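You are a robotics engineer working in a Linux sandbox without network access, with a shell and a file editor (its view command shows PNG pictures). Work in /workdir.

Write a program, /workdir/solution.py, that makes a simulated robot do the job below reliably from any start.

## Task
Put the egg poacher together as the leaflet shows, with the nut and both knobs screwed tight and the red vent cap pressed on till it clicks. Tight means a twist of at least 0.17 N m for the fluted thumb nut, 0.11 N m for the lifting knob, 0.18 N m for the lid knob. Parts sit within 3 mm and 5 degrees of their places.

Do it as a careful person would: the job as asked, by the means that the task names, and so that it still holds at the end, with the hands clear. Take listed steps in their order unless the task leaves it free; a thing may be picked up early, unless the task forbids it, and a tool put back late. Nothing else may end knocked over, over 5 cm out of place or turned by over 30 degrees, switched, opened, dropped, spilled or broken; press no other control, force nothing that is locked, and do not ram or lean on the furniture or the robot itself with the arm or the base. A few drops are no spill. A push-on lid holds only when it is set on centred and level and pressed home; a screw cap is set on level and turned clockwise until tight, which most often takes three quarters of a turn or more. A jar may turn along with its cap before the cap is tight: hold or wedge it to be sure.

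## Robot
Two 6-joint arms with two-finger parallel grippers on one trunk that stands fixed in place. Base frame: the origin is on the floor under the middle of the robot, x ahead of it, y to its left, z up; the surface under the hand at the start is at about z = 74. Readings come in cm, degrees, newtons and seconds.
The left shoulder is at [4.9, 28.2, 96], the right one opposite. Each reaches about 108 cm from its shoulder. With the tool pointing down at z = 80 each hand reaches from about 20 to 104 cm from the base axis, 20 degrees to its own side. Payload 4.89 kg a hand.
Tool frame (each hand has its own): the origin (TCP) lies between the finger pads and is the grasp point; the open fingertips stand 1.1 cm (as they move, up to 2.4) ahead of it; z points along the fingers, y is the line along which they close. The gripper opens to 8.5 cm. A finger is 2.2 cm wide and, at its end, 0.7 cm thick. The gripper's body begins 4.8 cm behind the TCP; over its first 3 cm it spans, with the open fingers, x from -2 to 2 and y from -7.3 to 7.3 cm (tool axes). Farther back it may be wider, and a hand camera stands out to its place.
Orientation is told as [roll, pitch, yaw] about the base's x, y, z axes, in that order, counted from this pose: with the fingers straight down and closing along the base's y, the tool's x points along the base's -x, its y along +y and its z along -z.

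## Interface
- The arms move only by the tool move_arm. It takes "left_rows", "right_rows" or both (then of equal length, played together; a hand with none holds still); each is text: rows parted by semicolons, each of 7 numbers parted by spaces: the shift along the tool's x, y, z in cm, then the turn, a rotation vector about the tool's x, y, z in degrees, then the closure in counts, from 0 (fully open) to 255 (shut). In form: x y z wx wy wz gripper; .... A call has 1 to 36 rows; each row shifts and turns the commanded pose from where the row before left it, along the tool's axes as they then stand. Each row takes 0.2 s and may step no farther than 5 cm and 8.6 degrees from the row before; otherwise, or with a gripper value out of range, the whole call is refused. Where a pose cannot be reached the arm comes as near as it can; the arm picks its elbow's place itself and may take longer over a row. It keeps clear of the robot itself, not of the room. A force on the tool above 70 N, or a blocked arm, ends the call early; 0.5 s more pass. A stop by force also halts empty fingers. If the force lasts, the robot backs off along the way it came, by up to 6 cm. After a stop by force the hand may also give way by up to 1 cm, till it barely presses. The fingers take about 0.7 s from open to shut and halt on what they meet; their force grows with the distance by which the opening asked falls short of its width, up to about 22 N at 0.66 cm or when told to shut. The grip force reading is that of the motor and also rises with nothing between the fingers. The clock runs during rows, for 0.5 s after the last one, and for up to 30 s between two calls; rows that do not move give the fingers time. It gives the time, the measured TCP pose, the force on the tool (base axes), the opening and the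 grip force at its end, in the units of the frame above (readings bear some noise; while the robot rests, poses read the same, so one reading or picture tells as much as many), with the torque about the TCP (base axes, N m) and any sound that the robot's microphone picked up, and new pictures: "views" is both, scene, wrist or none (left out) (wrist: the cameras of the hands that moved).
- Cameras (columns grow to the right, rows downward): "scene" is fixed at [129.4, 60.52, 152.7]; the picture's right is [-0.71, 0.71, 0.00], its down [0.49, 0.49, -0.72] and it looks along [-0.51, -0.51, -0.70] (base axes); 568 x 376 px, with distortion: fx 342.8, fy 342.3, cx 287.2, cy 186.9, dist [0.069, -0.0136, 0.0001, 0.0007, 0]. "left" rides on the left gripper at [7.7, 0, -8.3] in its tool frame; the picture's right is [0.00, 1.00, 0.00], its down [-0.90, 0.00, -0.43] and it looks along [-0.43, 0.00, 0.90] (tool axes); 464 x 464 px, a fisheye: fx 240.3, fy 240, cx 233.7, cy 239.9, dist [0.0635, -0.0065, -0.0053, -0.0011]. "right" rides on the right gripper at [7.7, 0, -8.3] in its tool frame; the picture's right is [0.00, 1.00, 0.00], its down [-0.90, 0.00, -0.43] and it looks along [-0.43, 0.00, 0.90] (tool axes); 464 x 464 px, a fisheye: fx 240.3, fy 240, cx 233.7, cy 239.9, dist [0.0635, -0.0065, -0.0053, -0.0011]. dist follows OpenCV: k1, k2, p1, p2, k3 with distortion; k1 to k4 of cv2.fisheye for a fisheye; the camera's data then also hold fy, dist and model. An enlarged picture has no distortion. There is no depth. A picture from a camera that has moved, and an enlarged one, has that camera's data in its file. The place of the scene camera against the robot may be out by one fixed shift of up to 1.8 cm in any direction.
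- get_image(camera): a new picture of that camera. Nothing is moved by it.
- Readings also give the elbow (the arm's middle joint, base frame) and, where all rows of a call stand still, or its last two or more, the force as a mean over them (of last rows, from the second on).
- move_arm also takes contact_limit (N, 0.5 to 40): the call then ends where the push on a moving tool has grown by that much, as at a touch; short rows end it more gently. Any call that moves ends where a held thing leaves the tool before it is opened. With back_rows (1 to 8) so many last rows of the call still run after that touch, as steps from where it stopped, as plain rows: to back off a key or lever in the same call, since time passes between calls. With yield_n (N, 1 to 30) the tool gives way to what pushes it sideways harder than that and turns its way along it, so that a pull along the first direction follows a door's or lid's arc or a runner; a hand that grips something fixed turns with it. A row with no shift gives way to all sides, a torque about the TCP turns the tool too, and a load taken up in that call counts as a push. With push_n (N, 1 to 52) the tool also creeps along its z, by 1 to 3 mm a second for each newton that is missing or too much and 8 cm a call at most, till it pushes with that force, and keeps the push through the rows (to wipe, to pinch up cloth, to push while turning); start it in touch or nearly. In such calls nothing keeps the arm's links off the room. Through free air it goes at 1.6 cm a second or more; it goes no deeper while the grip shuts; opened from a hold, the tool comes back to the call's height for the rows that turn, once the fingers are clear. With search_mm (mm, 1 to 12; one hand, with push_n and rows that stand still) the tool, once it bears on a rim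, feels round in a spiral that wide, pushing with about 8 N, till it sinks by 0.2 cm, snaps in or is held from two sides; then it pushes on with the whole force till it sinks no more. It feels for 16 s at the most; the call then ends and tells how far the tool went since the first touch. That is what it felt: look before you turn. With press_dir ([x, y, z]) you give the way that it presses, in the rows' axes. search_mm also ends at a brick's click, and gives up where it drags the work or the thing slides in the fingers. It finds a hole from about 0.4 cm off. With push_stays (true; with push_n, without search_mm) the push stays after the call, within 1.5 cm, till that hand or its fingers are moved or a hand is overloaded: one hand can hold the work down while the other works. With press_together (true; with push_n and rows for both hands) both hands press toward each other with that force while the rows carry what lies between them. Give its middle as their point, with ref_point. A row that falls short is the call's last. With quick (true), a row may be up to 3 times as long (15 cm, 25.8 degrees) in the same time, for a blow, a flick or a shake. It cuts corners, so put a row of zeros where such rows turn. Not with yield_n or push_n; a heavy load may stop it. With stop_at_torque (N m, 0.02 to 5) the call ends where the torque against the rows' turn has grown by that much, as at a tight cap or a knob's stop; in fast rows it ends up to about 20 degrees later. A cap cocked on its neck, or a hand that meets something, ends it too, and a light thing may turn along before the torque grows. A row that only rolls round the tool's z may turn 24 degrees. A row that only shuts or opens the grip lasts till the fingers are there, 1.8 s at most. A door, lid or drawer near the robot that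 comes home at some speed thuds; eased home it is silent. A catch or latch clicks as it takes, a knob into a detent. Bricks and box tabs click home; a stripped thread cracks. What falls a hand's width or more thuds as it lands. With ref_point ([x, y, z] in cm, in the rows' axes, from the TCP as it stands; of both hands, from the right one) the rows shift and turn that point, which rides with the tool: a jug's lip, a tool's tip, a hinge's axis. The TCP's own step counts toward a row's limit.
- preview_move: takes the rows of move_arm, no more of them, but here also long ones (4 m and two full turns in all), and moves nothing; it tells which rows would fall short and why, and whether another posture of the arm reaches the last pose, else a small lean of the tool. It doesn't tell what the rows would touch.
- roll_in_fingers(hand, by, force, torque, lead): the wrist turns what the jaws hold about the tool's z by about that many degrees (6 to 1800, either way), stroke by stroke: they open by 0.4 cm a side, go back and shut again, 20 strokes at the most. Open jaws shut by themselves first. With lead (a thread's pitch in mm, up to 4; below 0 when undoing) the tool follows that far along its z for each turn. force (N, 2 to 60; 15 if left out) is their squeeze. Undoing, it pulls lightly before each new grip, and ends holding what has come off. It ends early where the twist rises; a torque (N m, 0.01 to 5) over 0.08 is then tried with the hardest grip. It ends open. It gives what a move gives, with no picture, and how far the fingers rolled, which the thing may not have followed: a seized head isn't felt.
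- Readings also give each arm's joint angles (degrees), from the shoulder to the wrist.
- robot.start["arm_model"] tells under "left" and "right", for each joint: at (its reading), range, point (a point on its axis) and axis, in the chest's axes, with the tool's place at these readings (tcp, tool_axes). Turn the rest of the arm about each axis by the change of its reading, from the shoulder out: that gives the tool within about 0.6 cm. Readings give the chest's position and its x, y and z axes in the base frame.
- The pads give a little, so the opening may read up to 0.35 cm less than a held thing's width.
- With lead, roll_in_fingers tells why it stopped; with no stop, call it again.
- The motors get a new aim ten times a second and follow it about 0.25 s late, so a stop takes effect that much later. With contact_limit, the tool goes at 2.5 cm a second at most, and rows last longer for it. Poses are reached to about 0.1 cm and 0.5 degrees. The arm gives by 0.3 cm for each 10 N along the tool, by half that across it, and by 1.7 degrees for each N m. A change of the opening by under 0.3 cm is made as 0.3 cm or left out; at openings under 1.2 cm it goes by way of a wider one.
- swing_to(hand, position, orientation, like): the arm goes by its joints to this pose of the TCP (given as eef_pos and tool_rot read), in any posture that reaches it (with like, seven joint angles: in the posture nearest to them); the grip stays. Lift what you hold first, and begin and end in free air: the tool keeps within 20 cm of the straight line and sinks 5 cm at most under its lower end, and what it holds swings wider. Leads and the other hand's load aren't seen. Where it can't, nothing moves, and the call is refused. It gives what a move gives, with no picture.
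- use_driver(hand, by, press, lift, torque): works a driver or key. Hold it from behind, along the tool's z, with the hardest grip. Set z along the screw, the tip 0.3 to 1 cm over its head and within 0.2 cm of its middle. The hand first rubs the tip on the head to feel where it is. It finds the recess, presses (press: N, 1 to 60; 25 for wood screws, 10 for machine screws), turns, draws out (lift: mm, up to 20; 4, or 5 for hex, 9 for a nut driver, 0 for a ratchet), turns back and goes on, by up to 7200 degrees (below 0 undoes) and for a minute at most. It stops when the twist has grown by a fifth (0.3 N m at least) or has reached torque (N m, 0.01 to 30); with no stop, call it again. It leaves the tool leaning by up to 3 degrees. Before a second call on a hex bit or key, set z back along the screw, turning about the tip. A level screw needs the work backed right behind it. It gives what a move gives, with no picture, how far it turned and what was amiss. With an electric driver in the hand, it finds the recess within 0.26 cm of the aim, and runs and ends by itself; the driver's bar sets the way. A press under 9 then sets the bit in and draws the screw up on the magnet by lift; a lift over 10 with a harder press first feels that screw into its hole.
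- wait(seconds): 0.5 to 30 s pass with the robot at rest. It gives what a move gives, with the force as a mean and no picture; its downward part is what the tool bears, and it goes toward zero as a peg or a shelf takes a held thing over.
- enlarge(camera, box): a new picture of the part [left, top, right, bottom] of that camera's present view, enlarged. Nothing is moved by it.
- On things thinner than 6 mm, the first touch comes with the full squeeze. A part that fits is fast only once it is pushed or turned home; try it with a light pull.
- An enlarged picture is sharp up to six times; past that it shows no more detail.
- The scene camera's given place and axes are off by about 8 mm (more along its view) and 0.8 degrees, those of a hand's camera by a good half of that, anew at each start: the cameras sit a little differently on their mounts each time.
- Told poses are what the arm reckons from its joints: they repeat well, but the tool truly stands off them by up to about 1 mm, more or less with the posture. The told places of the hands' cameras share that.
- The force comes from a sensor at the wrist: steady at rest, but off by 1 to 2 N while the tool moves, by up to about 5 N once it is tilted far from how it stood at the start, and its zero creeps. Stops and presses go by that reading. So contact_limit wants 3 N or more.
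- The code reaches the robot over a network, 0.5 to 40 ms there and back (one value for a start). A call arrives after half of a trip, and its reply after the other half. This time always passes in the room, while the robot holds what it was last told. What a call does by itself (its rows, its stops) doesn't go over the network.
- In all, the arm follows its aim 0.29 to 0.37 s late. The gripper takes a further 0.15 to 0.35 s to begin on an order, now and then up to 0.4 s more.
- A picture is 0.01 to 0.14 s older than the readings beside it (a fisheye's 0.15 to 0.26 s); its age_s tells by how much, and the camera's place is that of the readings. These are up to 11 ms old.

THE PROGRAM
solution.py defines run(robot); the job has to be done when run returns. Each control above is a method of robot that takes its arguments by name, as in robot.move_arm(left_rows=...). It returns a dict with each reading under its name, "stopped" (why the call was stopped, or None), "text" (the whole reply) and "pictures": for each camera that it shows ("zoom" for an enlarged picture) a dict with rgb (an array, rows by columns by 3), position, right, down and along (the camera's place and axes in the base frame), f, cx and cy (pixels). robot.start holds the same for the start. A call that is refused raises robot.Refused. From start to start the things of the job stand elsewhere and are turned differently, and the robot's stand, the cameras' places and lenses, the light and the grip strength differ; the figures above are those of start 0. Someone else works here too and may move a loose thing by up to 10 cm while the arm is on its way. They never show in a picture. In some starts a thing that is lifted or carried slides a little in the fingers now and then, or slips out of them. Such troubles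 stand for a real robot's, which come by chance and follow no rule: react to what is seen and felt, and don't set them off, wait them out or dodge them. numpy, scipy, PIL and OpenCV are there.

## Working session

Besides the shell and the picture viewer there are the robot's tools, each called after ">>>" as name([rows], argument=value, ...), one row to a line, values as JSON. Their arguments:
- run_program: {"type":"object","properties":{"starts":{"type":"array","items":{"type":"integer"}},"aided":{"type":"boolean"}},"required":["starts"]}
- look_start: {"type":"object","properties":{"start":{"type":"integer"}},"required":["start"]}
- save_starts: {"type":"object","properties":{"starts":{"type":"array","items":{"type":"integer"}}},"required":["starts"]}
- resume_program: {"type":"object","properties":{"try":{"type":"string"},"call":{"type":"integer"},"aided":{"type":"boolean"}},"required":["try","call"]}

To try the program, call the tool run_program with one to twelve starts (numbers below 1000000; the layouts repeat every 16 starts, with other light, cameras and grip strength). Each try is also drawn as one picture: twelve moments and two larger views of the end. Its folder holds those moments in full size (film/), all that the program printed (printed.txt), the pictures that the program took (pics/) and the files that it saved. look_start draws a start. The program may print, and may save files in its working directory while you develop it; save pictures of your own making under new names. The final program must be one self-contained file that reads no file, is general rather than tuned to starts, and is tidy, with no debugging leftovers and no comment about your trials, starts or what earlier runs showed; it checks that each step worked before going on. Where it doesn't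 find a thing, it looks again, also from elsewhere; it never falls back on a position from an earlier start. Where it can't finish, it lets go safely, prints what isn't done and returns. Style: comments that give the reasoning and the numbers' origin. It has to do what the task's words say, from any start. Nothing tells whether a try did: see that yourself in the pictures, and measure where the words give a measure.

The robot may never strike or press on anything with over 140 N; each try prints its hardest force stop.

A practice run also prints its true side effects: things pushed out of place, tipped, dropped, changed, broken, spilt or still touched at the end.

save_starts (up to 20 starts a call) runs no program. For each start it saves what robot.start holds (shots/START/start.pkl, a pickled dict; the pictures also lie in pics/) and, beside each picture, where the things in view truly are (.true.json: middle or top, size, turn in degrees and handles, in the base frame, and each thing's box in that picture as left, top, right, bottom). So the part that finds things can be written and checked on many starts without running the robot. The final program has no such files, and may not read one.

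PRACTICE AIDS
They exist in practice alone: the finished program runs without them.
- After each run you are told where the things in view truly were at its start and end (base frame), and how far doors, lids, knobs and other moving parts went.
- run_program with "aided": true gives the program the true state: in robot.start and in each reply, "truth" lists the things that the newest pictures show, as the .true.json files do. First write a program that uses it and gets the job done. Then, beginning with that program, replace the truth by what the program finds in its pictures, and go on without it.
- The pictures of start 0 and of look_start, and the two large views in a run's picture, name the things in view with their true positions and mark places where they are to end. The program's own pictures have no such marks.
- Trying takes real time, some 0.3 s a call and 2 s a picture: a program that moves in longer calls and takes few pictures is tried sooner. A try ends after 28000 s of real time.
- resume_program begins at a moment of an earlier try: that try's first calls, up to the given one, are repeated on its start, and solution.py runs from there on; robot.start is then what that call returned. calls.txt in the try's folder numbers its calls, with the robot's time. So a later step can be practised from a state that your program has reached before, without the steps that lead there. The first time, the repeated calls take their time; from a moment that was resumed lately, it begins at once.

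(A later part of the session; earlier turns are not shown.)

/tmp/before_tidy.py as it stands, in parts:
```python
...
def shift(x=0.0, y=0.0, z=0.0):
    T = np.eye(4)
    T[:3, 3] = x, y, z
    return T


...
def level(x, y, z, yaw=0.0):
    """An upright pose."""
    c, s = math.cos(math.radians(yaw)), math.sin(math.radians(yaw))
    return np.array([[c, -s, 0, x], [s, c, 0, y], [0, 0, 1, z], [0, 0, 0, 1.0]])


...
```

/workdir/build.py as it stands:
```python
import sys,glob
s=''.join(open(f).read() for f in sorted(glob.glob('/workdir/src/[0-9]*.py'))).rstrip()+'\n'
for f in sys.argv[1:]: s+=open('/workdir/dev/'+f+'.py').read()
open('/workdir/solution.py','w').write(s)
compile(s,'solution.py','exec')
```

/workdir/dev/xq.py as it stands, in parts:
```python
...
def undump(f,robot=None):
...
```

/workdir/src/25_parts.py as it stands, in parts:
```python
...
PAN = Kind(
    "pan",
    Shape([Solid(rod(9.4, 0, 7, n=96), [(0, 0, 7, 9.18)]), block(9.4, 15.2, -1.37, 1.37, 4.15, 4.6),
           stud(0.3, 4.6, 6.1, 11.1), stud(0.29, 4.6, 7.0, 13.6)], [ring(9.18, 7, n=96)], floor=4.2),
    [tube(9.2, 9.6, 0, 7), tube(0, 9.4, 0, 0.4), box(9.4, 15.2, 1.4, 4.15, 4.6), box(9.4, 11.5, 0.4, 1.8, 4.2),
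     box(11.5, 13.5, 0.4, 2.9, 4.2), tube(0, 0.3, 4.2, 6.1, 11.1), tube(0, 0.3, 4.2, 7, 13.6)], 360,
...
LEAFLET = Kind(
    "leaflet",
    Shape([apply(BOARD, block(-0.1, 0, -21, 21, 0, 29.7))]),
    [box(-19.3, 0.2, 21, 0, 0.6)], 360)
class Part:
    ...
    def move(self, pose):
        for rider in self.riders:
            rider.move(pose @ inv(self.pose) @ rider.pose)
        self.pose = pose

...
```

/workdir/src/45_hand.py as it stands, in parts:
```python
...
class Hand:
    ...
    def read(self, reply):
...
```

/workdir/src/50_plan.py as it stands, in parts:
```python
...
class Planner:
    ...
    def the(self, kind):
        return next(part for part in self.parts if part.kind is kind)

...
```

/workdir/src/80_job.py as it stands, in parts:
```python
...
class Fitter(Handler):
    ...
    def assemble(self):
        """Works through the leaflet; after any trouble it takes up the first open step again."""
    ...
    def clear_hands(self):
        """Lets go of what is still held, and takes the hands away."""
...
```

View /tmp/m185.png

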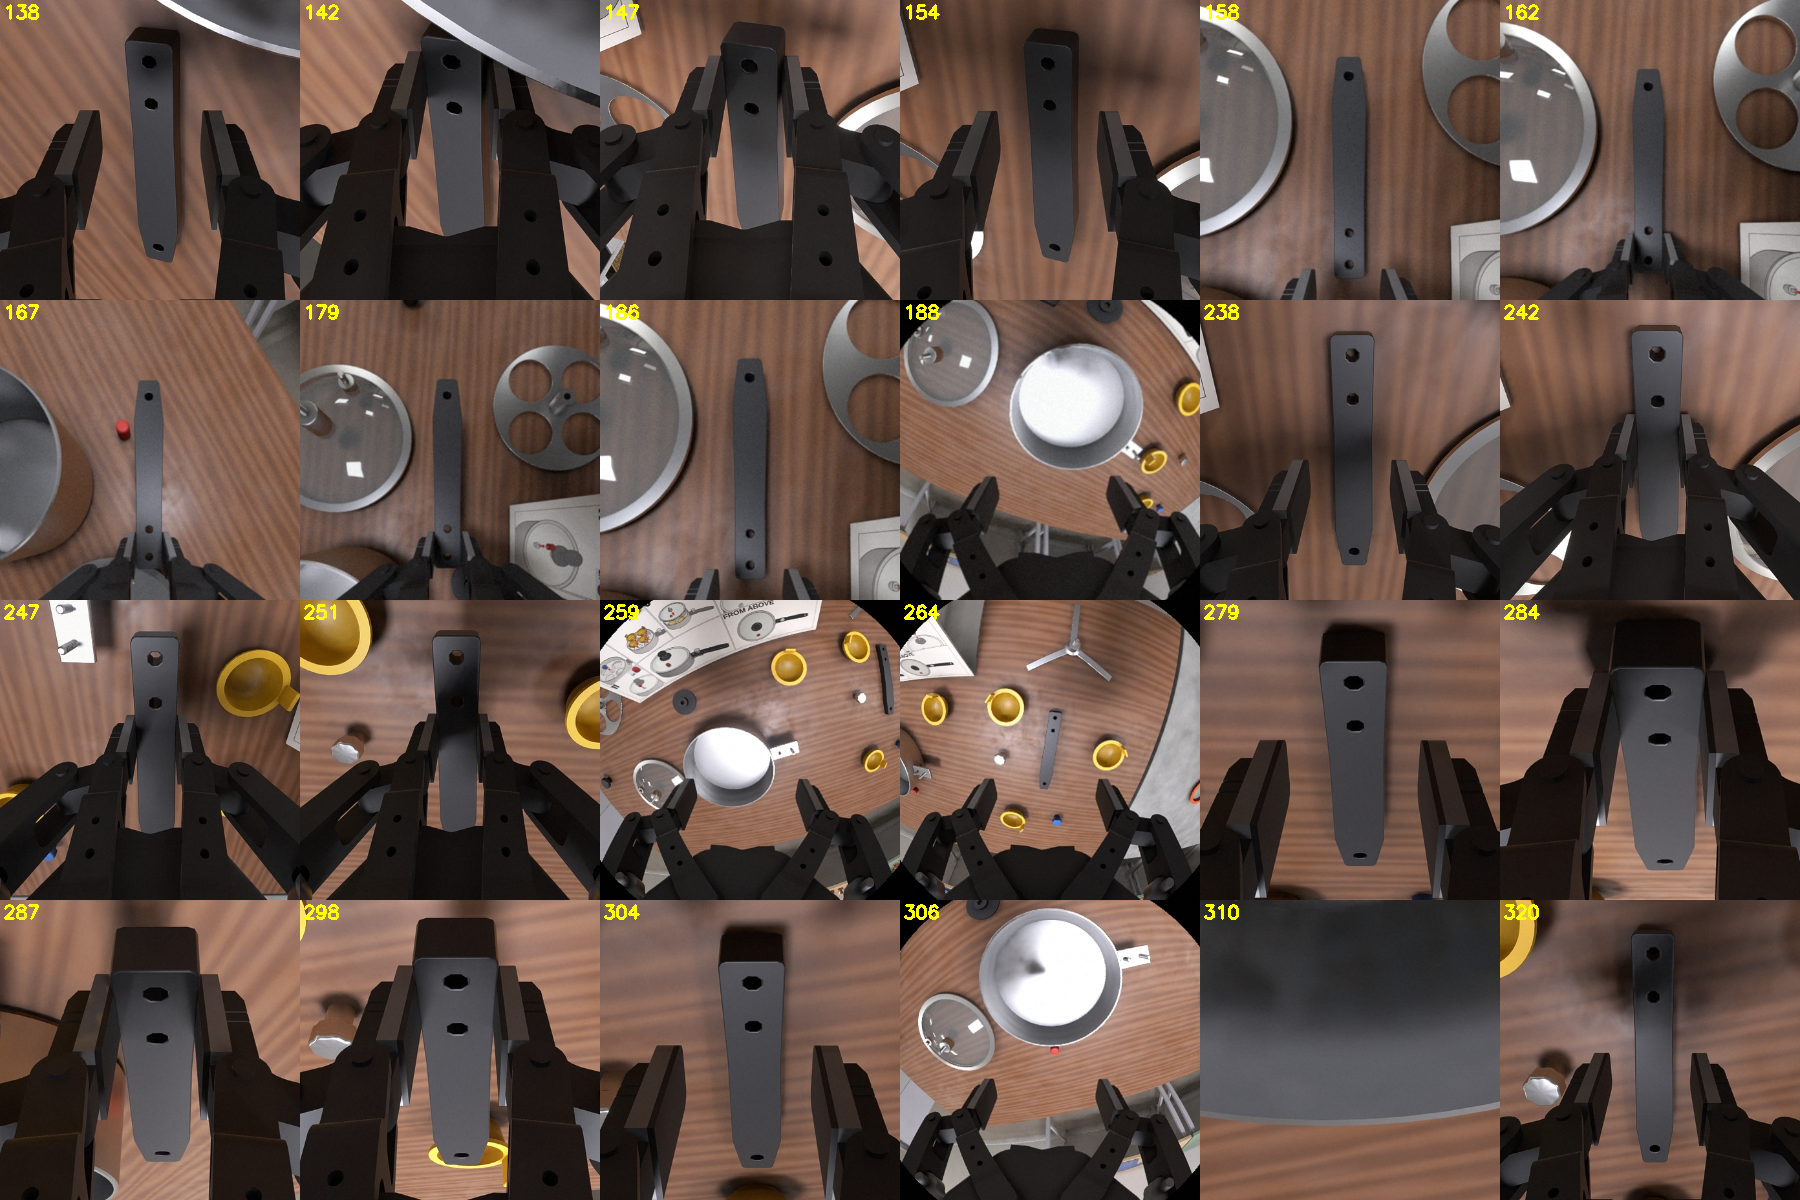

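```bash
cd /workdir; cat src/40_arm.py; sed -n 1,215p src/50_plan.py; awk '$1>=858{printf "%s:%s:%s ",$1,$2,substr($4,1,1)}' runs/076_start185/calls.txt
```

```text
# ----------------------------------------------------------------------------
# An arm's reach and bulk
# ----------------------------------------------------------------------------

UP = np.array([0.0, 0.0, 1.0])
PAD_BALLS = 24


@lru_cache(maxsize=64)
def hand_balls(opening):
    """Balls (x, y, z, radius) that fill the gripper, by its stated sizes. The
    pads come first, and the last four are its body and camera."""
    tip, y = tip_ahead(opening), opening / 2
    pads = [(x, s * (y + 0.35), tip - z, 0.36)
            for s in (1, -1) for x in (-0.78, -0.26, 0.26, 0.78) for z in (0.34, 0.9, 1.5)]
    finger = [(x, y + 0.75, tip - z, 0.65) for x in (-0.45, 0.45) for z in (1.6, 2.4, 3.2)]
    finger += [(x, y + 1.5, tip - 4.8, 1.4) for x in (-0.6, 0.6)] + [(0, y / 2 + 3.4, -4.9, 1.9), (0, 4.6, -7.2, 2.2)]
    body = [(0, 0, -8.7, 3.9), (0, 0, -12, 4.3), (8.2, 0, -9.5, 2.3), (5.5, 0, -11, 1.5)]
    return np.array(pads + [(x, s * y, z, r) for s in (1, -1) for x, y, z, r in finger] + body)


@lru_cache(maxsize=64)
def hand_solids(opening):
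    """What the gripper hides of its own camera's view."""
    tip, y = tip_ahead(opening), opening / 2
    pad = block(-1.1, 1.1, y, y + 0.7, tip - 3.75, tip)
    back = np.vstack([block(-0.9, 0.9, y + 0.6, y + 1.4, tip - 1.0, tip - 0.8),
                      block(-1.3, 1.3, y, y + 1.7, tip - 4.8, tip - 3.8)])
    link = np.vstack([block(-1.9, 1.9, y + 0.1, y + 3.1, tip - 4.0, tip - 3.9), block(-2, 2, 0.6, 6.8, -8, -7)])
    body = block(-3.4, 3.4, -4, 4, -12, -4.8)
    return [Solid(s * [1, side, 1]) for s in (pad, back, link) for side in (1, -1)] + [Solid(body)]


class Arm:
    """The elbow-up posture of an arm, solved in closed form. A posture is six
    angles (radians): heading, upper arm from upright, elbow, wrist pitch from
    level, wrist swing, and the tool's roll from the arm's heading."""

    def __init__(self, model, chest):
        points, axes = np.array(model["point"]), np.array(model["axis"])
        self.shoulder = apply(chest, points[0])
        side = (points - points[0]) @ axes[1]
        flat = points - np.outer(side, axes[1])
        self.inward = np.sign(side[1])
        self.offset = side[5]
        self.upper, self.fore = np.linalg.norm(flat[3] - flat[1]), np.linalg.norm(flat[4] - flat[3])
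        self.wrist = abs((points[6] - points[5]) @ axes[5])
        self.spare = 0.0             # cm; grows if the arm touches something after all
        self.length = abs((np.array(model["tcp"]) - points[5]) @ axes[6])

    def solve(self, poses):
        """Postures for these poses, and which of them are within reach."""
        tool_x, tool_z = poses[..., :3, 0], poses[..., :3, 2]
        w = poses[..., :3, 3] - self.length * tool_z - self.shoulder
        out = np.maximum(np.hypot(w[..., 0], w[..., 1]), 20)
        heading = np.arctan2(w[..., 1], w[..., 0]) - np.arcsin(self.offset / out)
        ahead, left = self.plane(heading)
        pitch = np.arctan2(-(tool_z * ahead).sum(-1), -tool_z[..., 2])
        swing = np.arcsin(np.clip((tool_z * left).sum(-1), -1, 1))
        link = np.cos(pitch)[..., None] * ahead - np.sin(pitch)[..., None] * UP
        roll = np.arctan2(-(tool_x * np.cross(link, tool_z)).sum(-1), -(tool_x * link).sum(-1))
        r, z = ((w - self.wrist * link) * ahead).sum(-1), (w - self.wrist * link)[..., 2]
        cosine = (r * r + z * z - self.upper ** 2 - self.fore ** 2) / (2 * self.upper * self.fore)
        elbow = np.arccos(np.clip(cosine, -1, 1))
        lift = np.arctan2(r, z) - np.arctan2(self.fore * np.sin(elbow), self.upper + self.fore * np.cos(elbow))
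        # Well inside the joints' ranges: elbow 2 to 164, roll up to 175 degrees.
        ok = (elbow > math.radians(11)) & (elbow < math.radians(155)) & (abs(roll) < math.radians(166))
        return np.stack([heading, lift, elbow, pitch, swing, roll], -1), ok

    @staticmethod
    def plane(heading):
        c, s = np.cos(heading), np.sin(heading)
        return np.stack([c, s, 0 * c], -1), np.stack([-s, c, 0 * c], -1)

    def links(self, q):
        heading, lift, elbow, pitch, swing, roll = (q[..., k, None] for k in range(6))
        ahead, left = self.plane(heading[..., 0])
        bend = self.shoulder + self.upper * (np.sin(lift) * ahead + np.cos(lift) * UP)
        wrist = bend + self.fore * (np.sin(lift + elbow) * ahead + np.cos(lift + elbow) * UP)
        link = np.cos(pitch) * ahead - np.sin(pitch) * UP
        tool_z = np.sin(swing) * left - np.cos(swing) * np.cross(link, left)
        tool_x = -np.cos(roll) * link - np.sin(roll) * np.cross(link, tool_z)
        return left, bend, wrist, wrist + self.offset * left + self.wrist * link, tool_x, tool_z

    def poses(self, q):
        *_, head, tool_x, tool_z = self.links(q)
        T = np.zeros(q.shape[:-1] + (4, 4))
        T[..., :3, :] = np.stack([tool_x, np.cross(tool_z, tool_x), tool_z, head + self.length * tool_z], -1)
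        T[..., 3, 3] = 1
        return T

    def balls(self, q):
        """Balls that fill the links of this UR5e arm. The housing at the elbow is
        its bulkiest piece, and the one that comes nearest to the leaflet."""
        left, bend, wrist, head, _, tool_z = self.links(q)
        side = self.inward * left
        housing = bend + (self.shoulder - bend) * 3 / self.upper
        link = (head - wrist - self.offset * left) / self.wrist
        # Each run of balls: its two ends, the radii there, and how many.
        runs = [(self.shoulder + 13.9 * side, bend + 13.9 * side, 5.3, 5.3, 18),
                (housing + 10 * side, housing + 17 * side, 8.55, 8.55, 4),
                (bend, bend + 8 * side, 6.9, 6.9, 3),
                (bend + side, wrist + side, 6.3, 4.8, 12),
                (wrist - 1.5 * side, wrist + 13.4 * side, 5, 5, 5),
                (wrist + 13.4 * side - 1.7 * link, head, 5, 5, 5),
                (head - 2 * tool_z, head + 9 * tool_z, 4.8, 4.5, 4)]
        points = [a + (b - a) * t for a, b, *_, n in runs for t in np.linspace(0, 1, n)]
        return np.stack(points, -2), np.concatenate([np.linspace(*run[2:]) for run in runs]) + self.spare


# ----------------------------------------------------------------------------
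# Planning: which hand takes a part with which grip, and by which way it goes
# ----------------------------------------------------------------------------

LEAST_ROOM = 0.12        # a grip may come this near to other things
TIP_ROOM = 0.08          # its fingertips this near to the table
WAY_ROOM = 1.5           # and an arm on its way this near
CRUISE = 7.5             # the hand crosses the table above any part that may have been moved there
BACK_OFF = 5.0           # the hand looks, and comes in, from this far behind a grip

SWEEP_GAP = 1.0          # the handle comes down this far from a part that it is to push

# goal is the pose in which the move leaves the part.
Move = namedtuple("Move", "cost hand grip goal")
# A part is wanted in one of poses, held by one of grips; it comes there straight
# from the matching one of entries. With spins the wrist then has to screw it.
Goal = namedtuple("Goal", "poses entries grips spins costs", defaults=[False, 0.0])


def place_balls(poses, balls):
    return np.einsum("mij,kj->mki", poses[:, :3, :3], balls[:, :3]) + poses[:, None, :3, 3]


def tips_height(tools, widths):
    """The height of the lowest corner of the fingertips, shut on these widths."""
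    tips = np.array([(1.1, width / 2 + 0.7, tip_ahead(width)) for width in widths])
    return tools[:, 2, 3] + tools[:, 2, 2] * tips[:, 2] - (abs(tools[:, 2, :2]) * tips[:, :2]).sum(1)


def tiltings(kind, grip, tilt):
    """The turns from upright that give a held part this tilt. A pinched part is turned about the line
    between the pads. The handle, held by its faces, can only be rolled half way off its side, before
    a finger meets the table; but from 58 degrees of tilt it falls flat by itself."""
    closing = grip.hold[:3, 1]
    if abs(closing[2]) < 0.3:
        return [turn(*(t * closing)) for t in {tilt, -tilt}]
    askew = math.degrees(math.atan(closing[1] / closing[2]))
    return [turn(x=t + askew) for t in (tilt, -tilt) if kind is HANDLE and tilt >= 45]


class Planner:
    """Knows the table's height, the parts and the hands."""

    def __init__(self, hands, table):
        self.hands, self.table = hands, table
        self.parts = []
        self.bare = None             # a polygon that is known to be table top
        self.blocked = []            # outlines on it where nothing is to be set down
        self.random = np.random.default_rng(0)

    def the(self, kind):
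        return next(part for part in self.parts if part.kind is kind)

    def supposing(self, parts):
        """A planner for a table with these parts on it."""
        other = copy.copy(self)
        other.parts = parts
        return other

    def room(self, points, radii, skip=()):
        """For each row of balls, the least room to the parts."""
        least = np.full(len(points), 9.0)
        radii = np.broadcast_to(radii, points.shape[:2])
        for part in self.parts:
            if part not in skip:
                far = np.linalg.norm(points - part.middle, axis=2) - radii
                rows, cols = np.nonzero(far < 1.5 * part.kind.shape.radius + 3)
                np.minimum.at(least, rows, part.distance(points[rows, cols]) - radii[rows, cols])
        return least

    def arm_room(self, hand, q, opening, skip=(), load=None):
        """The least room of arm, gripper and load (balls in the tool's frame)."""
        poses, gripper = hand.arm.poses(q), hand_balls(round(opening, 1))
        links, radii = hand.arm.balls(q)
        balls = gripper if load is None else np.vstack([gripper, load])
        points, radii = np.concatenate([links, place_balls(poses, balls)], 1), np.r_[radii, balls[:, 3]]
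        least = self.room(points, radii, skip)
        # Grips bring the pads close to the table on purpose; the rest keeps off it.
        height = points[..., 2] - radii - self.table
        height[:, links.shape[1]:links.shape[1] + PAD_BALLS + 20] += 1.0
        return np.minimum(least, height.min(1))

    def pose_costs(self, hand, poses, opening, skip=(), load=None):
        """Low where the hand has room and reach to spare; infinite where it can't be."""
        q, ok = hand.arm.solve(poses)
        costs = np.full(len(poses), np.inf)
        if ok.any():
            room = self.arm_room(hand, q[ok], opening, skip, load)
            elbow, roll = np.degrees(q[ok, 2]), abs(np.degrees(q[ok, 5]))
            strain = np.maximum(25 - elbow, 0) / 15 + np.maximum(roll - 140, 0) / 25 + roll / 400
            costs[ok] = np.where(room < LEAST_ROOM, np.inf, 2 * np.maximum(1.2 - room, 0) ** 2 + strain)
        return costs

    def column_costs(self, hand, part, grips, tools, backs):
        """The cost of gripping or releasing at tools, coming from backs."""
        costs = np.zeros(len(grips))
        for opening in {g.opening for g in grips}:
            rows = np.array([g.opening == opening for g in grips])
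            for share in (0.0, 1.0, 0.5):
                rows &= np.isfinite(costs)
                poses = tools[rows] + share * (backs[rows] - tools[rows])
                costs[rows] = np.maximum(costs[rows], self.pose_costs(hand, poses, opening, [part]))
        return costs

    def table_costs(self, hand, part, poses, grips):
        """The cost of each grip on the part as it lies at poses."""
        holds = np.array([g.hold for g in grips])
        poses = np.broadcast_to(poses, holds.shape)
        tools = poses @ holds
        backs = tools @ shift(z=-BACK_OFF)
        costs = self.column_costs(hand, part, grips, tools, backs)
        # The corners of the shut fingertips must clear the table,
        costs[tips_height(tools, [g.width for g in grips]) < self.table + TIP_ROOM] = np.inf
        # the camera and the gripper's body the part itself,
        rows, bulk = np.isfinite(costs), hand_balls(FULL_OPENING)[-4:]
        own = distance_to(part.kind.body, np.eye(4), place_balls(holds[rows], bulk)) - bulk[:, 3]
        costs[rows] += np.where(own.min(1, initial=9) < 0.3, np.inf, 0)
        # and the part, as it is lifted, the things around it, unless it lies against them already.
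        for share in (0.0, 0.3, 0.65, 1.0):
            rows = np.isfinite(costs)
            lifted = poses[rows] + share * (backs[rows] - tools[rows])
            room = self.room(place_balls(lifted, part.kind.balls), part.kind.balls[:, 3], [part])
            if not share:
                least = np.full(len(grips), np.nan)
                least[rows] = np.minimum(room - 0.3, 0)
            else:
                costs[rows] += np.where(room < least[rows], np.inf, 0.3 * np.maximum(0.8 - room, 0))
        # After a miss, a grip of another kind is tried.
        for missed_by, tool in part.misses:
            alike = (abs(tools - tool)[:, :3] < [0.4, 0.4, 0.4, 1.5]).all((1, 2))
            costs += 1.5 * (missed_by is hand) * alike
        return costs + [g.cost for g in grips]

    def goal_costs(self, hand, part, grip, goal):
        """The cost of putting the part into each of the goal's poses."""
        tools = goal.poses @ grip.hold
        costs = goal.costs + self.column_costs(hand, part, [grip] * len(tools), tools, goal.entries @ grip.hold)
        if goal.spins:       # the wrist will turn clockwise from here, by strokes
            for angle in (40, 80, 120):
                rows = np.isfinite(costs)
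                costs[rows] += 0.2 * self.pose_costs(hand, tools[rows] @ turn(z=angle), grip.opening, [part])
        return costs

    def direct(self, part, pose, goal, hands=None):
        """The best way to take the part from pose straight to its place, or None."""
        best, grips = Move(np.inf, None, None, None), goal.grips
        for hand in hands or self.hands:
            costs = self.table_costs(hand, part, pose, grips)
            for k in np.argsort(costs):
                if costs[k] + np.min(goal.costs) >= best.cost:
                    break
                after = self.goal_costs(hand, part, grips[k], goal)
                if costs[k] + after.min() < best.cost:
                    best = Move(costs[k] + after.min(), hand, grips[k], goal.poses[after.argmin()])
        return best if best.hand else None

    def best_grip(self, part, poses, spins=False):
        """The hand and grip that can take a seated part through these poses."""
        grips = [grip for grip in part.kind.grips if grip.fits and grip.cost < 0.8]
        # The handle takes the pan along, so that is in the way at the first pose only.
        legs = [(self, poses[:1]), (self.around_pan(), poses)] if part.kind is HANDLE else [(self, poses)]
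        legs = [(planner, Goal(leg, raised(leg, BACK_OFF), grips, spins)) for planner, leg in legs]
        options = [(max(planner.goal_costs(hand, part, grip, goal).max() for planner, goal in legs)
                    + grip.cost + flat_gap(hand.pose, part.pose) / 50, hand, grip)
                   for hand in self.hands for grip in grips]
        cost, hand, grip = min(options, key=lambda option: option[0])
        if cost == np.inf:
            raise Trouble(f"the {part.kind.name} can't be gripped where it sits")
        return hand, grip

    def ease(self, part):
        """The cost of the best grip on a part where it lies."""
        return min(self.table_costs(hand, part, part.pose, part.kind.grips).min() for hand in self.hands)

    def under_handle(self):
        """The fitted handle stands out over this piece of the table, and shuts in what lies there."""
        return apply(self.the(PAN).pose @ HANDLE_SEAT, block(-2, 19, -4, 4, 0, 0))

    def free_places(self, part, pose):
        """Spots for the part on known table top; for each the poses in twelve turns, and their room."""
        low, cell = self.bare.min(0) - 12, 0.5

        def cells(points):
            return np.rint((points[..., :2] - low) / cell).astype(np.int32)

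        ground = np.zeros(cells(self.bare.max(0) + 12)[::-1], np.uint8)
        cv2.fillConvexPoly(ground, cells(self.bare), 1)
        inside = cv2.distanceTransform(ground, cv2.DIST_L2, 5) * cell
        ground[:] = 1
        taken = [apply(other.pose, other.kind.shape.corners) for other in self.parts if other is not part]
        for corners in self.blocked + taken + [self.under_handle()]:
            cv2.fillConvexPoly(ground, cv2.convexHull(cells(corners)), 0)
        apart = cv2.distanceTransform(ground, cv2.DIST_L2, 5) * cell
        spots = np.argwhere(inside[::6, ::6] > 2)[:, ::-1] * 6 * cell + low
        centred = shift(*-part.kind.shape.middle[:2])
        turns = np.array([level(0, 0, 0, yaw_of(pose) + a) @ centred for a in range(0, 360, 30)])
        balls = part.kind.balls
        col, row = np.moveaxis(cells(place_balls(turns, balls)[None, ..., :2] + spots[:, None, None]), -1, 0)
        rooms = np.where(inside[row, col].min(2) > 0, (apart[row, col] - balls[:, 3]).min(2), 0)
        return [(spot, shift(*spot, self.table) @ turns, room) for spot, room in zip(spots, rooms) if room.max() > 1.5]

    def set_downs(self, part, pose, places):
        """For each place in turn, the ways to move the part there from pose, the best first."""
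        takes = []
        for hand in self.hands:
            costs = self.table_costs(hand, part, pose, part.kind.grips)
            takes += [(costs[k], hand, part.kind.grips[k]) for k in np.argsort(costs)[:4] if np.isfinite(costs[k])]
        turned = np.minimum(np.arange(12), 12 - np.arange(12)) / 20
        for _, poses, rooms in places if takes else []:
            free, moves = rooms > 1.5, []
            for cost, hand, grip in takes:
                costs = cost + turned[free] + self.table_costs(hand, part, poses[free], [grip] * free.sum())
                costs += np.maximum(4 - rooms[free], 0) / 3
                moves += [Move(c, hand, grip, p) for c, p in zip(costs, poses[free]) if c < np.inf]
            yield sorted(moves, key=lambda move: move.cost)
858:1738.8:e 859:1740.9:m 860:1746.4:m 861:1746.4:e 862:1746.4:e 863:1746.4:e 864:1746.6:e 865:1748.5:m 866:1749.6:m 867:1753.6:m 868:1755.9:m 869:1758.2:m 870:1760.2:m 871:1760.2:e 872:1760.3:e 873:1763.1:m 874:1764.1:m 875:1765.2:m 876:1767.9:m 877:1767.9:e 878:1768.0:e 879:1770.7:m 880:1771.7:m 881:1772.8:m 882:1773.9:m 883:1776.5:m 884:1777.8:m 885:1777.8:e 886:1777.9:e 887:1780.7:m 888:1781.7:m 889:1782.8:m 890:1783.6:m 891:1790.7:m 892:1792.3:m 893:1794.2:m 894:1796.1:m 895:1797.7:m 896:1799.6:m 897:1801.5:m 898:1803.1:m 899:1804.8:m 900:1806.4:m 901:1808.3:m 902:1811.2:m 903:1813.8:m 904:1813.8:e 905:1814.0:e 906:1816.7:m 907:1817.7:m 908:1818.8:m 909:1819.9:m 910:1822.5:m 911:1823.8:m 912:1823.8:e 913:1823.9:e 914:1826.7:m 915:1827.7:m 916:1828.8:m 917:1829.8:m 918:1836.1:m 919:1837.8:m 920:1839.4:m 921:1841.1:m 922:1842.8:m 923:1844.6:m 924:1847.3:m 925:1848.6:m 926:1848.6:e 927:1848.7:e 928:1854.4:m 
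```

```bash
cd /workdir; grep -l "leant on" runs/*/log.txt | tail -30; grep -h "leant on" runs/06*/log.txt runs/07*/log.txt | cut -c1-420 | tail -12; cat dev/st.py | head -60; cat dev/y9.py dev/y5.py
```

```text
runs/018_start36/log.txt
runs/019_start37/log.txt
runs/019_start38/log.txt
runs/021_start36/log.txt
runs/021_start37/log.txt
runs/021_start38/log.txt
runs/028_start60/log.txt
runs/038_start74/log.txt
runs/040_start73/log.txt
runs/070_start160/log.txt
  #457 t1031.0 move_arm20  r p[88.8 -4.7 86.79] r[-0.2 -0.1 21.2] F[0.3 0.0 -0.3] T[0.01 0.04 0.04] op2.55 the right upper arm leant on something, up to 8 N
  #458 t1034.9 move_arm14  r p[75.48 -12.0 82.12] r[-0.2 0.0 21.2] F[0.3 -0.2 0.3] T[0.01 0.04 0.03] op2.52 the right upper arm leant on something, up to 11 N
import pickle
ALLK=[*COUNTS,LEAFLET,HANDLED_PAN,UNSEEN,FILLED_PLATE]
class _P(pickle.Pickler):
    def persistent_id(s,o):
        if isinstance(o,Kind): return ('k',ALLK.index(o))
        if type(o).__name__=='Tap': return ('r',0)
        if isinstance(o,type) and globals().get(o.__name__) is o and o.__module__==Kind.__module__: return ('c',o.__name__)
def dump(o,f): _P(open(f,'wb')).dump(o)
def undump(f,robot=None):
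    class U(pickle.Unpickler):
        def persistent_load(s,p): return ALLK[p[1]] if p[0]=='k' else robot if p[0]=='r' else globals()[p[1]]
    return U(open(f,'rb')).load()

STEPS[9:]=[]
ATTEMPTS=3

STEPS[5:]=[]
ATTEMPTS=3
```

```bash
cd /workdir; cat dev/tr.py | head -120; sed -n 215,330p src/50_plan.py; grep -n "LEAFLET" src/25_parts.py src/35_find.py | head; grep -n -A14 "^class Part" src/*.py
```

```text
# tracing of the real program (dev only)
def wrapm(cls,name,before=None,after=None):
    f=getattr(cls,name)
    def g(self,*a,**k):
        if before: say(before(self,*a,**k))
        t0=time.time()
        try: r=f(self,*a,**k)
        except Trouble as e:
            if not getattr(e,'said',0): say('TROUBLE in',name,':',e);e.said=1
            raise
        if after: say(after(self,r,*a,**k),f'({time.time()-t0:.0f}s)')
        return r
    setattr(cls,name,g)
_locate=locate
def locate(kind,views,pose,span,sweep=0.0,sigma=UPRIGHT):
    p,sh=_locate(kind,views,pose,span,sweep,sigma)
    who=sys._getframe(1).f_code.co_name
    if who=='measure': who=sys._getframe(2).f_code.co_name
    if who not in('identify','survey'):
        say('see',who,kind.name,pp(p),'moved',p6(inv(pose)@p),f'share {sh:.2f}')
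        for i,v in enumerate(views): overlay(v,[(kind.shape,p)],f'{who}{i} {kind.name} {sh:.2f}')
    return p,sh
wrapm(Fitter,'survey',after=lambda W,r:f'SURVEY table {W.table:.2f} '+'; '.join(p.kind.name+pp(p.pose) for p in W.parts)+' mounts '+' '.join(p6(h.mount) for h in W.hands))
wrapm(Fitter,'scan',after=lambda W,r,*a:'scan '+' '.join(f'{f.part.kind.name}{pp(f.part.pose)}{f.merit:.2f}' for f in r))
wrapm(Fitter,'take',lambda W,p,m:f'TAKE {p.kind.name} {pp(p.pose)} {m.hand.name} lean {180-tilt_of(p.pose@m.grip.hold):.0f} cost {m.grip.cost:.1f} width {m.grip.width} fits {m.grip.fits}',lambda W,r,p,m:'hold vs grip '+p6(inv(m.grip.hold)@m.hand.hold)+' bias '+p6(m.hand.taken[1])+f' share {m.hand.taken[2]:.2f}')
wrapm(Fitter,'inspect',after=lambda W,r,p:f'INSPECT {p.kind.name} {p6(inv(p.base.pose@p.seat)@p.pose)} -> {r}');wrapm(Fitter,'adjust',lambda W,h,s:'ADJUST');wrapm(Fitter,'find_pan',lambda W:'FIND PAN')
wrapm(Fitter,'see_hold',after=lambda W,r,h:f'slid {r:.2f} hold vs grip '+p6(inv(h.grip.hold)@h.hold))
wrapm(Fitter,'put_down',lambda W,h,p,*a:f'PUT {h.part.kind.name} {pp(p)} {h.name} lean {180-tilt_of(p@h.hold):.0f}')
wrapm(Fitter,'lower',after=lambda W,r,h,*a:f'LOWERED {h.part.kind.name} left {r:.2f} push {h.push if h.tare is not None else 0:.1f}')
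wrapm(Fitter,'screw',lambda W,h,*a:'SCREW')
wrapm(Fitter,'tighten',lambda W,h,t,z,p:f"TIGHTEN zero {z}",lambda W,r,*a:f'TIGHT {r}')
wrapm(Fitter,'find_again',lambda W,p:f'FIND {p.kind.name}',lambda W,r,p:f'FOUND {pp(p.pose)}')
wrapm(Fitter,'fetch');wrapm(Fitter,'insert');wrapm(Fitter,'press_cap',lambda *a:'PRESS',lambda W,r,c:f'PRESSED {c.fast}');wrapm(Fitter,'finish');wrapm(Fitter,'put_right')
wrapm(Fitter,'clues',after=lambda W,r,*a:'CLUES '+' '.join(f'{x.middle.round(1)}{x.span}:{x.score:.2f}' for x in r))
wrapm(Fitter,'hint',after=lambda W,r,*a:f'hint {pp(r.pose)} {r.merit:.2f}')
wrapm(Fitter,'examine',lambda W,p,h:'EXAMINE '+pp(h.pose),lambda W,r,p,*a:f'EXAMINED {r} {pp(p.pose)} fallen {p.fallen}')
wrapm(Fitter,'sweeps',lambda W,p:f'SWEEPS {p.kind.name} {pp(p.pose)}',lambda W,r,p:f'strokes {r and len(r.poses)}')
wrapm(Fitter,'stand',after=lambda W,r,p,t:f'STAND {len(t)} takes, cost {r.cost:.1f} {pp(r.goal)}')
wrapm(Fitter,'find_stud',after=lambda W,r,h,s,*a:f'STUD {(r-s)[:2,3].round(2)}');wrapm(Fitter,'unscrew',lambda *a:'UNSCREW');wrapm(Fitter,'install');wrapm(Fitter,'clear_hands',lambda W:'CLEAR')
_ev=evidence
def evidence(shape,views,pose):
    r=_ev(shape,views,pose);say(f'    ev {pp(pose)} {r[0]:.0f} {r[1]:.2f}');return r
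_do=Fitter.install
def do_step(W,step):
    say('STEP',sum(p.base is not None for p in W.parts),step.kind.name,'call',TAP.n,'t',TAP.t)
    return _do(W,step)
Fitter.install=do_step
_pr=Fitter.put_right
def put_right(W):
    if sys._getframe(2).f_code.co_name=='assemble' or any(p.lost for p in W.parts): dump(W,f'state_{TAP.n}.pkl')
    return _pr(W)
Fitter.put_right=put_right
_run=run
def run(robot):
    global TAP
    TAP=robot=Tap(robot)
    if 'arm_model' not in robot.start or robot.start['t']>0:
        f=open('/workdir/dev/resume.txt').read().split()[0];TAP.n=int(f.split('_')[-1][:-4])
        W=undump('/workdir/runs/'+f,robot)
        try: W.assemble();print('assembled')
        except Trouble as e: print('Stopped',e)
        W.clear_hands()
    else: _run(robot)
wrapm(Fitter,'wring',lambda *a:'WRING')
import traceback
_ft=Fitter.finish
def _guard(name):
    f=getattr(Fitter,name)
    def g(W,*a,**k):
        try: return f(W,*a,**k)
        except Trouble: raise
        except Exception:
            say('FAULT',traceback.format_exc());print('FAULT',traceback.format_exc());raise
    setattr(Fitter,name,g)
for n in ('finish','install','put_right','survey'): _guard(n)
wrapm(Fitter,'start_thread',after=lambda W,r,h,t:f'STARTED {r}')
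wrapm(Fitter,'move_pan',lambda W,a:f'MOVE PAN {p6(a)} from {pp(W.the(PAN).pose)}',lambda W,r,a:f'pan now {pp(W.the(PAN).pose)}')
            yield sorted(moves, key=lambda move: move.cost)

    def fitters(self, part, goal):
        """The hands that could put the part in its place at all."""
        grips = sorted(goal.grips, key=lambda g: g.cost)
        return [hand for hand in self.hands if any(self.goal_costs(hand, part, g, goal).min() < np.inf for g in grips)]

    def detour(self, part, pose, goal, depth=2):
        """The first move of a way that sets the part down and takes it anew:
        from far off it is fetched with leaning fingers, or passed between hands."""
        hands = self.fitters(part, goal)
        here = apply(pose, part.kind.shape.middle)[:2]

        def dislike(place):
            spot, _, rooms = place
            stretch = {hand: math.dist(spot, hand.arm.shoulder[:2]) for hand in self.hands}
            # Upright fingers reach 90 cm from a shoulder; 80 leaves the elbow high.
            return (math.dist(spot, here) + 4 * max(min(stretch[hand] for hand in hands) - 80, 0)
                    + (len(hands) == 1) * max(max(stretch.values()) - 85, 0) + 5 * max(4 - rooms.max(), 0))

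        if not hands:
            return None
        found, halfway = [], []
        for moves in self.set_downs(part, pose, sorted(self.free_places(part, pose), key=dislike)[:60]):
            halfway += moves[:1]
            for move in moves[:5]:
                then = self.direct(part, move.goal, goal, hands)
                if then:
                    found.append(move._replace(cost=move.cost + then.cost))
                    break
            if len(found) >= 5:
                break
        if not found and depth > 1:
            for move in sorted(halfway, key=lambda move: move.cost)[:6]:
                then = self.detour(part, move.goal, goal, depth - 1)
                if then:
                    return move._replace(cost=move.cost + then.cost + 2)
        return min(found, key=lambda move: move.cost, default=None)

    def takes(self, part):
        """The grips that can be had on a fallen part, as moves without a goal; the best come first."""
        grips = list(part.kind.grips) if tilt_of(part.pose) < 45 else EDGEWISE_GRIPS * (part.kind is HANDLE)
        grips += fallen_grips(part.kind, part.pose) if part.kind.girth else []
        moves = [Move(cost, hand, grip, None) for hand in self.hands if grips
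                 for cost, grip in zip(self.table_costs(hand, part, part.pose, grips), grips) if cost < np.inf]
        return sorted(moves, key=lambda move: move.cost)

    def around_pan(self):
        """A planner for the things that stay where they are when the pan is moved."""
        return self.supposing([other for other in self.parts if other.loose or other.kind is LEAFLET])

    def clear_of(self, kind, poses, skip=()):
        return self.room(place_balls(poses, kind.balls), kind.balls[:, 3], skip).min() > 0.3

    def uncovering(self, part):
        """By how far the pan is to be turned if a small part lies under its handle, else 0.
        25 degrees take even the bracket 5 cm away, and are less than anything may be turned."""
        pan = self.the(PAN)
        x, y, z = apply(inv(pan.pose), part.middle)
        if part.kind.girth and pan.riders and 9 < x < 29 and abs(y) < part.kind.shape.radius + 2 and z < 4:
            for angle in math.copysign(1, y) * np.array([-25, 25, -15]):
                poses = np.array([pan.pose @ turn(z=a) for a in np.linspace(0, angle, 6)])
                if self.around_pan().clear_of(HANDLE, poses @ HANDLE_SEAT):
                    return angle
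        return 0

    def best_slide(self, cost, skip=()):
        """The slide of the pan, in its own frame, after which cost() is least; None if none helps.
        The pan can be moved once its handle is on, and follows the hand best along that."""
        pan, around = self.the(PAN), self.around_pan()
        home, best = pan.pose, (cost() - 0.5, None)
        for far, heading in itertools.product((4, 8) if pan.riders else (), range(0, 360, 45)):
            way = far * turn(z=heading)[:2, 0]
            poses = np.array([home @ shift(*way * k) for k in (0.3, 0.65, 1)])
            if around.clear_of(PAN, poses, skip) and around.clear_of(HANDLE, poses @ HANDLE_SEAT):
                pan.move(poses[-1])
                best = min(best, (cost() + (far + abs(way[1])) / 8, shift(*way)), key=lambda option: option[0])
        pan.move(home)
        return best[1]

    def making_way(self, part):
        """The move of the pan, in its own frame, that lets a hand at a part beside it; None if none is needed."""
        if angle := self.uncovering(part):
            return turn(z=angle)
        x, y, z = apply(inv(self.the(PAN).pose), part.middle)
        if 9.6 < math.hypot(x, y) < 35 and z < 4 and not self.takes(part):
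            return self.best_slide(lambda: min((move.cost for move in self.takes(part)), default=np.inf), [part])
        return None

    def stand(self, part, takes):
        """The best way to set a part down near by with one of these grips, and as nearly
        upright as the hand can lean. What can't be stood up at once is laid with its
        top toward the robot, from where the next grip can do more."""
        places, around = self.free_places(part, part.pose), {}
        for hand in {move.hand for move in takes}:
            dislikes = [math.dist(spot, part.middle[:2]) / 20 + max(math.dist(spot, hand.arm.shoulder[:2]) - 78, 0) / 4
                        + max(4 - rooms.max(), 0) / 3 for spot, _, rooms in places]
            around[hand] = [(pose, dislikes[k] + max(3 - room, 0) / 3) for k in np.argsort(dislikes)[:30]
                            for pose, room in zip(*places[k][1:]) if room > 1.5]
        for tilt in (0, 10, 25, 45, 70, 90, 120, None):
            if tilt is None:     # as it lies
                turns = [(move, shift(*-part.pose[:3, 3]) @ part.pose) for move in takes]
            else:
                turns = [(move, T) for move in takes for T in tiltings(part.kind, move.grip, tilt)]
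            # The gripper's body meets the table when the fingers lean by 70 degrees.
            turns = [(move, part.kind.shape.resting(T, 0)) for move, T in turns
                     if tilt_of(T @ move.grip.hold) > 110 and around[move.hand]]
            unlike, found = {}, []
            for move, T in turns:
                tool = T @ move.grip.hold
                if tips_height(tool[None], [move.grip.width])[0] > TIP_ROOM:
                    unlike.setdefault((move.hand, *tool[2, :3].round(2)), (move, T))
            for move, T in list(unlike.values())[:16]:
                poses, costs = map(np.array, zip(*around[move.hand]))
                poses = poses @ T
                outward = (poses[:, :2, 2] * (poses[:, :2, 3] - move.hand.arm.shoulder[:2])).sum(1) / 80
src/25_parts.py:204:LEAFLET = Kind(
src/25_parts.py:235:        return self.base is None and self.kind not in (PAN, LEAFLET)
src/25_parts.py:269:        if self.kind is LEAFLET:
src/35_find.py:197:    pose = search(LEAFLET.shape, views, poses, 9, 1.0, 60)
src/35_find.py:198:    return search(LEAFLET.shape, views, [pose @ turn(z=a) for a in range(-6, 7)], 2, 0.4)
src/25_parts.py:210:class Part:
src/25_parts.py-211-    def __init__(self, kind, pose):
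src/25_parts.py-212-        self.kind, self.pose = kind, pose
src/25_parts.py-213-        self.base = None             # the part that it sits on, once it is in its place
src/25_parts.py-214-        self.seat = None             # and that place, in the frame of the base
src/25_parts.py-215-        self.riders = []             # the parts that sit on it
src/25_parts.py-216-        self.lost = False            # it has to be looked for
src/25_parts.py-217-        self.fallen = False          # it lies tilted, or on something else than the table
src/25_parts.py-218-        self.turns = 0               # how far it has run down its thread
src/25_parts.py-219-        self.fast = False            # it is screwed tight or pressed home
src/25_parts.py-220-        self.checked = False         # it has been seen to sit as it should
src/25_parts.py-221-        self.swept = 0               # how often it has been swept nearer
src/25_parts.py-222-        self.catches = 0             # how often it has caught on its way in
src/25_parts.py-223-        self.allowance = np.zeros(2)     # and how far to the side it is therefore aimed
src/25_parts.py-224-        self.misses = []             # the hands, and their poses, with which a grip on it failed
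```

```bash
cd /workdir; ls runs/077_start185/state* | sort -t_ -k3 -n | tail -3; grep -v "^    ev\|^hint\|^CLUES\|see settled" runs/077_start185/log.txt | tail -32 | cut -c1-230; sed -n 200,290p src/25_parts.py
```

```text
runs/077_start185/state_762.pkl
runs/077_start185/state_777.pkl
runs/077_start185/state_794.pkl
  #789 t1568.2 enlarge {'camera': 'left', 'box': [171, 179, 286, 294]}  
STUD [-0.07  0.  ] (1s)
  #790 t1570.3 move_arm6 {'contact_limit': 6.0} l p[89.88 9.81 87.49] r[0.1 -6.0 -1.2] F[0.7 -0.5 -0.2] T[0.07 0.09 0.0] op1.77 
  #791 t1571.3 move_arm2  l p[89.88 9.81 87.49] r[0.1 -5.9 -1.2] F[0.8 -0.3 -0.4] T[0.04 0.1 0.0] op1.77 
  #792 t1575.4 move_arm20 {'contact_limit': 4.0} l p[89.88 9.8 86.25] r[0.1 -5.9 -1.2] F[0.7 0.0 0.5] T[0.03 0.1 -0.01] op1.77 stopped in row 18 (left hand): the force on the tool changed by as much as was asked; the commanded pos
LOWERED vent cap left 0.12 push 0.9 (14s)
  #793 t1577.5 move_arm5  l p[89.88 9.8 86.25] r[0.1 -5.9 -1.2] F[0.9 0.1 -1.1] T[0.01 0.1 -0.01] op3.4 
  #794 t1579.8 move_arm8  l p[89.84 9.79 91.25] r[0.1 -6.0 -1.2] F[1.0 0.2 0.1] T[-0.01 0.13 -0.01] op3.4 
  #795 t1582.4 move_arm10  l p[86.69 11.03 94.08] r[0.1 -12.1 -20.9] F[0.8 -0.7 -0.6] T[0.11 0.08 0.0] op8.49 
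  #796 t1582.4 enlarge {'camera': 'left', 'box': [87, 28, 329, 270]}  
see see_seated lid (84.18 9.89 80.18 y-1.4 t0.0) moved [0.19 0.00 0.00 0.00 0.00 -0.35] share 0.82
  #797 t1582.4 enlarge {'camera': 'left', 'box': [184, 194, 274, 284]}  
see see_seated vent cap (90.15 9.78 83.20 y-1.4 t0.0) moved [-0.03 0.04 0.00 0.00 0.00 0.00] share 1.00
INSPECT vent cap [-0.03 0.04 0.00 0.00 0.00 0.00] -> None (2s)
PRESS
  #798 t1584.9 move_arm8  l p[90.11 9.76 91.27] r[0.3 -0.1 -14.8] F[0.8 0.2 1.0] T[-0.01 0.12 0.0] op0.0 
  #799 t1586.5 move_arm5  l p[90.1 9.77 89.1] r[0.2 -0.1 -14.8] F[1.4 -0.1 0.4] T[0.03 0.2 0.01] op0.0 
  #800 t1591.1 move_arm20 {'contact_limit': 4.0} l p[90.09 9.78 87.53] r[0.2 -0.1 -14.8] F[0.6 -0.5 0.7] T[0.08 0.11 -0.01] op0.0 stopped in row 20 (left hand): the force on the tool changed by as much as was asked; the commanded 
  #801 t1592.8 move_arm5  l p[90.09 9.78 87.51] r[0.3 -0.2 -14.8] F[0.1 -0.1 5.2] T[0.06 0.1 -0.01] op0.0 
  #802 t1594.7 move_arm6  l p[90.1 9.78 87.5] r[0.3 -0.3 -14.8] F[-0.8 0.6 9.8] T[-0.01 0.13 -0.01] op0.0 
  #803 t1596.3 move_arm5  l p[90.11 9.79 87.49] r[0.0 -0.3 -14.8] F[-1.3 1.2 15.1] T[0.01 0.19 -0.02] op0.0 
  #804 t1598.2 move_arm6  l p[90.09 9.8 87.37] r[0.0 -0.3 -14.8] F[-2.7 1.4 18.4] T[0.04 0.27 0.0] op0.0 heard: snap
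  #805 t1601.2 move_arm12  l p[90.12 9.76 90.81] r[-0.1 0.0 -14.8] F[1.1 -0.1 -0.2] T[0.02 0.14 -0.02] op0.0 
PRESSED True (39s)
  #806 t1603.5 move_arm8  l p[86.83 11.08 94.08] r[0.0 -12.0 -21.1] F[1.1 -0.5 -0.9] T[0.06 0.13 0.02] op8.51 
  #807 t1603.5 enlarge {'camera': 'left', 'box': [87, 30, 328, 271]}  
see see_seated lid (84.21 9.86 80.18 y-2.1 t0.0) moved [0.03 -0.03 0.00 0.00 0.00 -0.71] share 0.79
  #808 t1603.5 enlarge {'camera': 'left', 'box': [182, 194, 272, 284]}  
see see_seated vent cap (90.08 9.79 83.20 y-2.1 t0.0) moved [-0.09 0.11 0.00 0.00 0.00 0.00] share 1.00
INSPECT vent cap [-0.13 0.15 0.00 0.00 0.00 0.00] -> None (3s)
CLEAR
  #809 t1609.2 move_arm24  l p[48.03 58.05 111.89] r[-0.1 -0.1 -0.2] F[1.4 0.2 -0.7] T[-0.02 0.18 -0.01] op8.51 
    [tube(0, 0.9, 0, 1.7)], 0,
    pinch(0.4, 1.8, ALL_ROUND, 12) + pinch(0.75, 1.8, range(0, 360, 10), rolls=ROLLS, play=1.2, cost=0.5), (0.85, 1.8))
# The leaflet's origin is the middle of its lower edge; it faces along x and leans back by 30 degrees.
BOARD = shift(z=0.5) @ turn(y=-30)
LEAFLET = Kind(
    "leaflet",
    Shape([apply(BOARD, block(-0.1, 0, -21, 21, 0, 29.7))]),
    [box(-19.3, 0.2, 21, 0, 0.6)], 360)


class Part:
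    def __init__(self, kind, pose):
        self.kind, self.pose = kind, pose
        self.base = None             # the part that it sits on, once it is in its place
        self.seat = None             # and that place, in the frame of the base
        self.riders = []             # the parts that sit on it
        self.lost = False            # it has to be looked for
        self.fallen = False          # it lies tilted, or on something else than the table
        self.turns = 0               # how far it has run down its thread
        self.fast = False            # it is screwed tight or pressed home
        self.checked = False         # it has been seen to sit as it should
        self.swept = 0               # how often it has been swept nearer
        self.catches = 0             # how often it has caught on its way in
        self.allowance = np.zeros(2)     # and how far to the side it is therefore aimed
        self.misses = []             # the hands, and their poses, with which a grip on it failed

    @property
    def look(self):
        """What it is fitted with in pictures."""
        if any(rider.kind is NUT and rider.fast for rider in self.riders):
            return HANDLED_PAN
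        return FILLED_PLATE if sum(rider.kind is CUP for rider in self.riders) == len(HOLES) else self.kind

    @property
    def loose(self):
        return self.base is None and self.kind not in (PAN, LEAFLET)

    @property
    def astray(self):
        """Nothing is known of where it is."""
        return self.lost and self.loose

    def join(self, base, seat):
        self.base, self.seat = base, seat
        base.riders.append(self)

    def part_from_base(self):
        self.base.riders.remove(self)
        self.base, self.fast, self.checked = None, False, False

    def recount_turn(self, place):
        """Of the poses in which it looks alike, takes the one that is turned most like place."""
        angle = yaw_of(place) - yaw_of(self.pose)
        periods = turn(z=angle - wrap(angle, self.kind.period))
        self.pose = self.pose @ periods
        for rider in self.riders:
            rider.seat = inv(periods) @ rider.seat

    def move(self, pose):
        for rider in self.riders:
            rider.move(pose @ inv(self.pose) @ rider.pose)
        self.pose = pose

    def covers(self, point):
        """Whether the part stands on this spot of the table."""
        return self.distance(np.array([(*point[:2], self.pose[2, 3] + z) for z in (0.15, 1.0)])).min() < 0.3

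    def distance(self, points):
        near = distance_to(self.kind.body, self.pose, points)
        if self.kind is LEAFLET:
            near = np.minimum(near, distance_to([box(-0.6, 0.1, 21, 0, 30)], self.pose @ BOARD, points))
        return near

    @property
    def middle(self):
        return apply(self.pose, self.kind.shape.middle)


# The leaflet's list of parts, the largest first.
COUNTS = {PAN: 1, LID: 1, PLATE: 1, TRIVET: 1, HANDLE: 1, CUP: 4,
          GUARD: 1, LID_KNOB: 1, NUT: 1, LIFTING_KNOB: 1, CAP: 1}
# Until the table has been seen, the arms keep out of a block as high as the leaflet.
UNSEEN = Kind("unseen", Shape([block(22, 130, -90, 90, 0, 27)]), [box(22, 130, 90, 0, 27)], 0)
```

```bash
cd /workdir; cat > dev/z1.py <<'E'

def run(robot):
    global TAP
    TAP=robot=Tap(robot);TAP.n=870
    W=undump('/workdir/runs/077_start185/state_794.pkl',robot)
    r=robot.wait(seconds=0.5)
    for h in W.hands:
        h.read(r);h.aim=h.pose
    pan=W.the(PAN);say('pan was',pp(pan.pose),'leaflet',pp(W.the(LEAFLET).pose))
    pan.move(level(85.2,10.9,W.table,87.7)@shift(-2.8))
    try: W.assemble();print('assembled')
    except Trouble as e: print('Stopped',e)
    W.clear_hands()
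E
python3 build.py hook st tr z1
```

```text
(no output)
```

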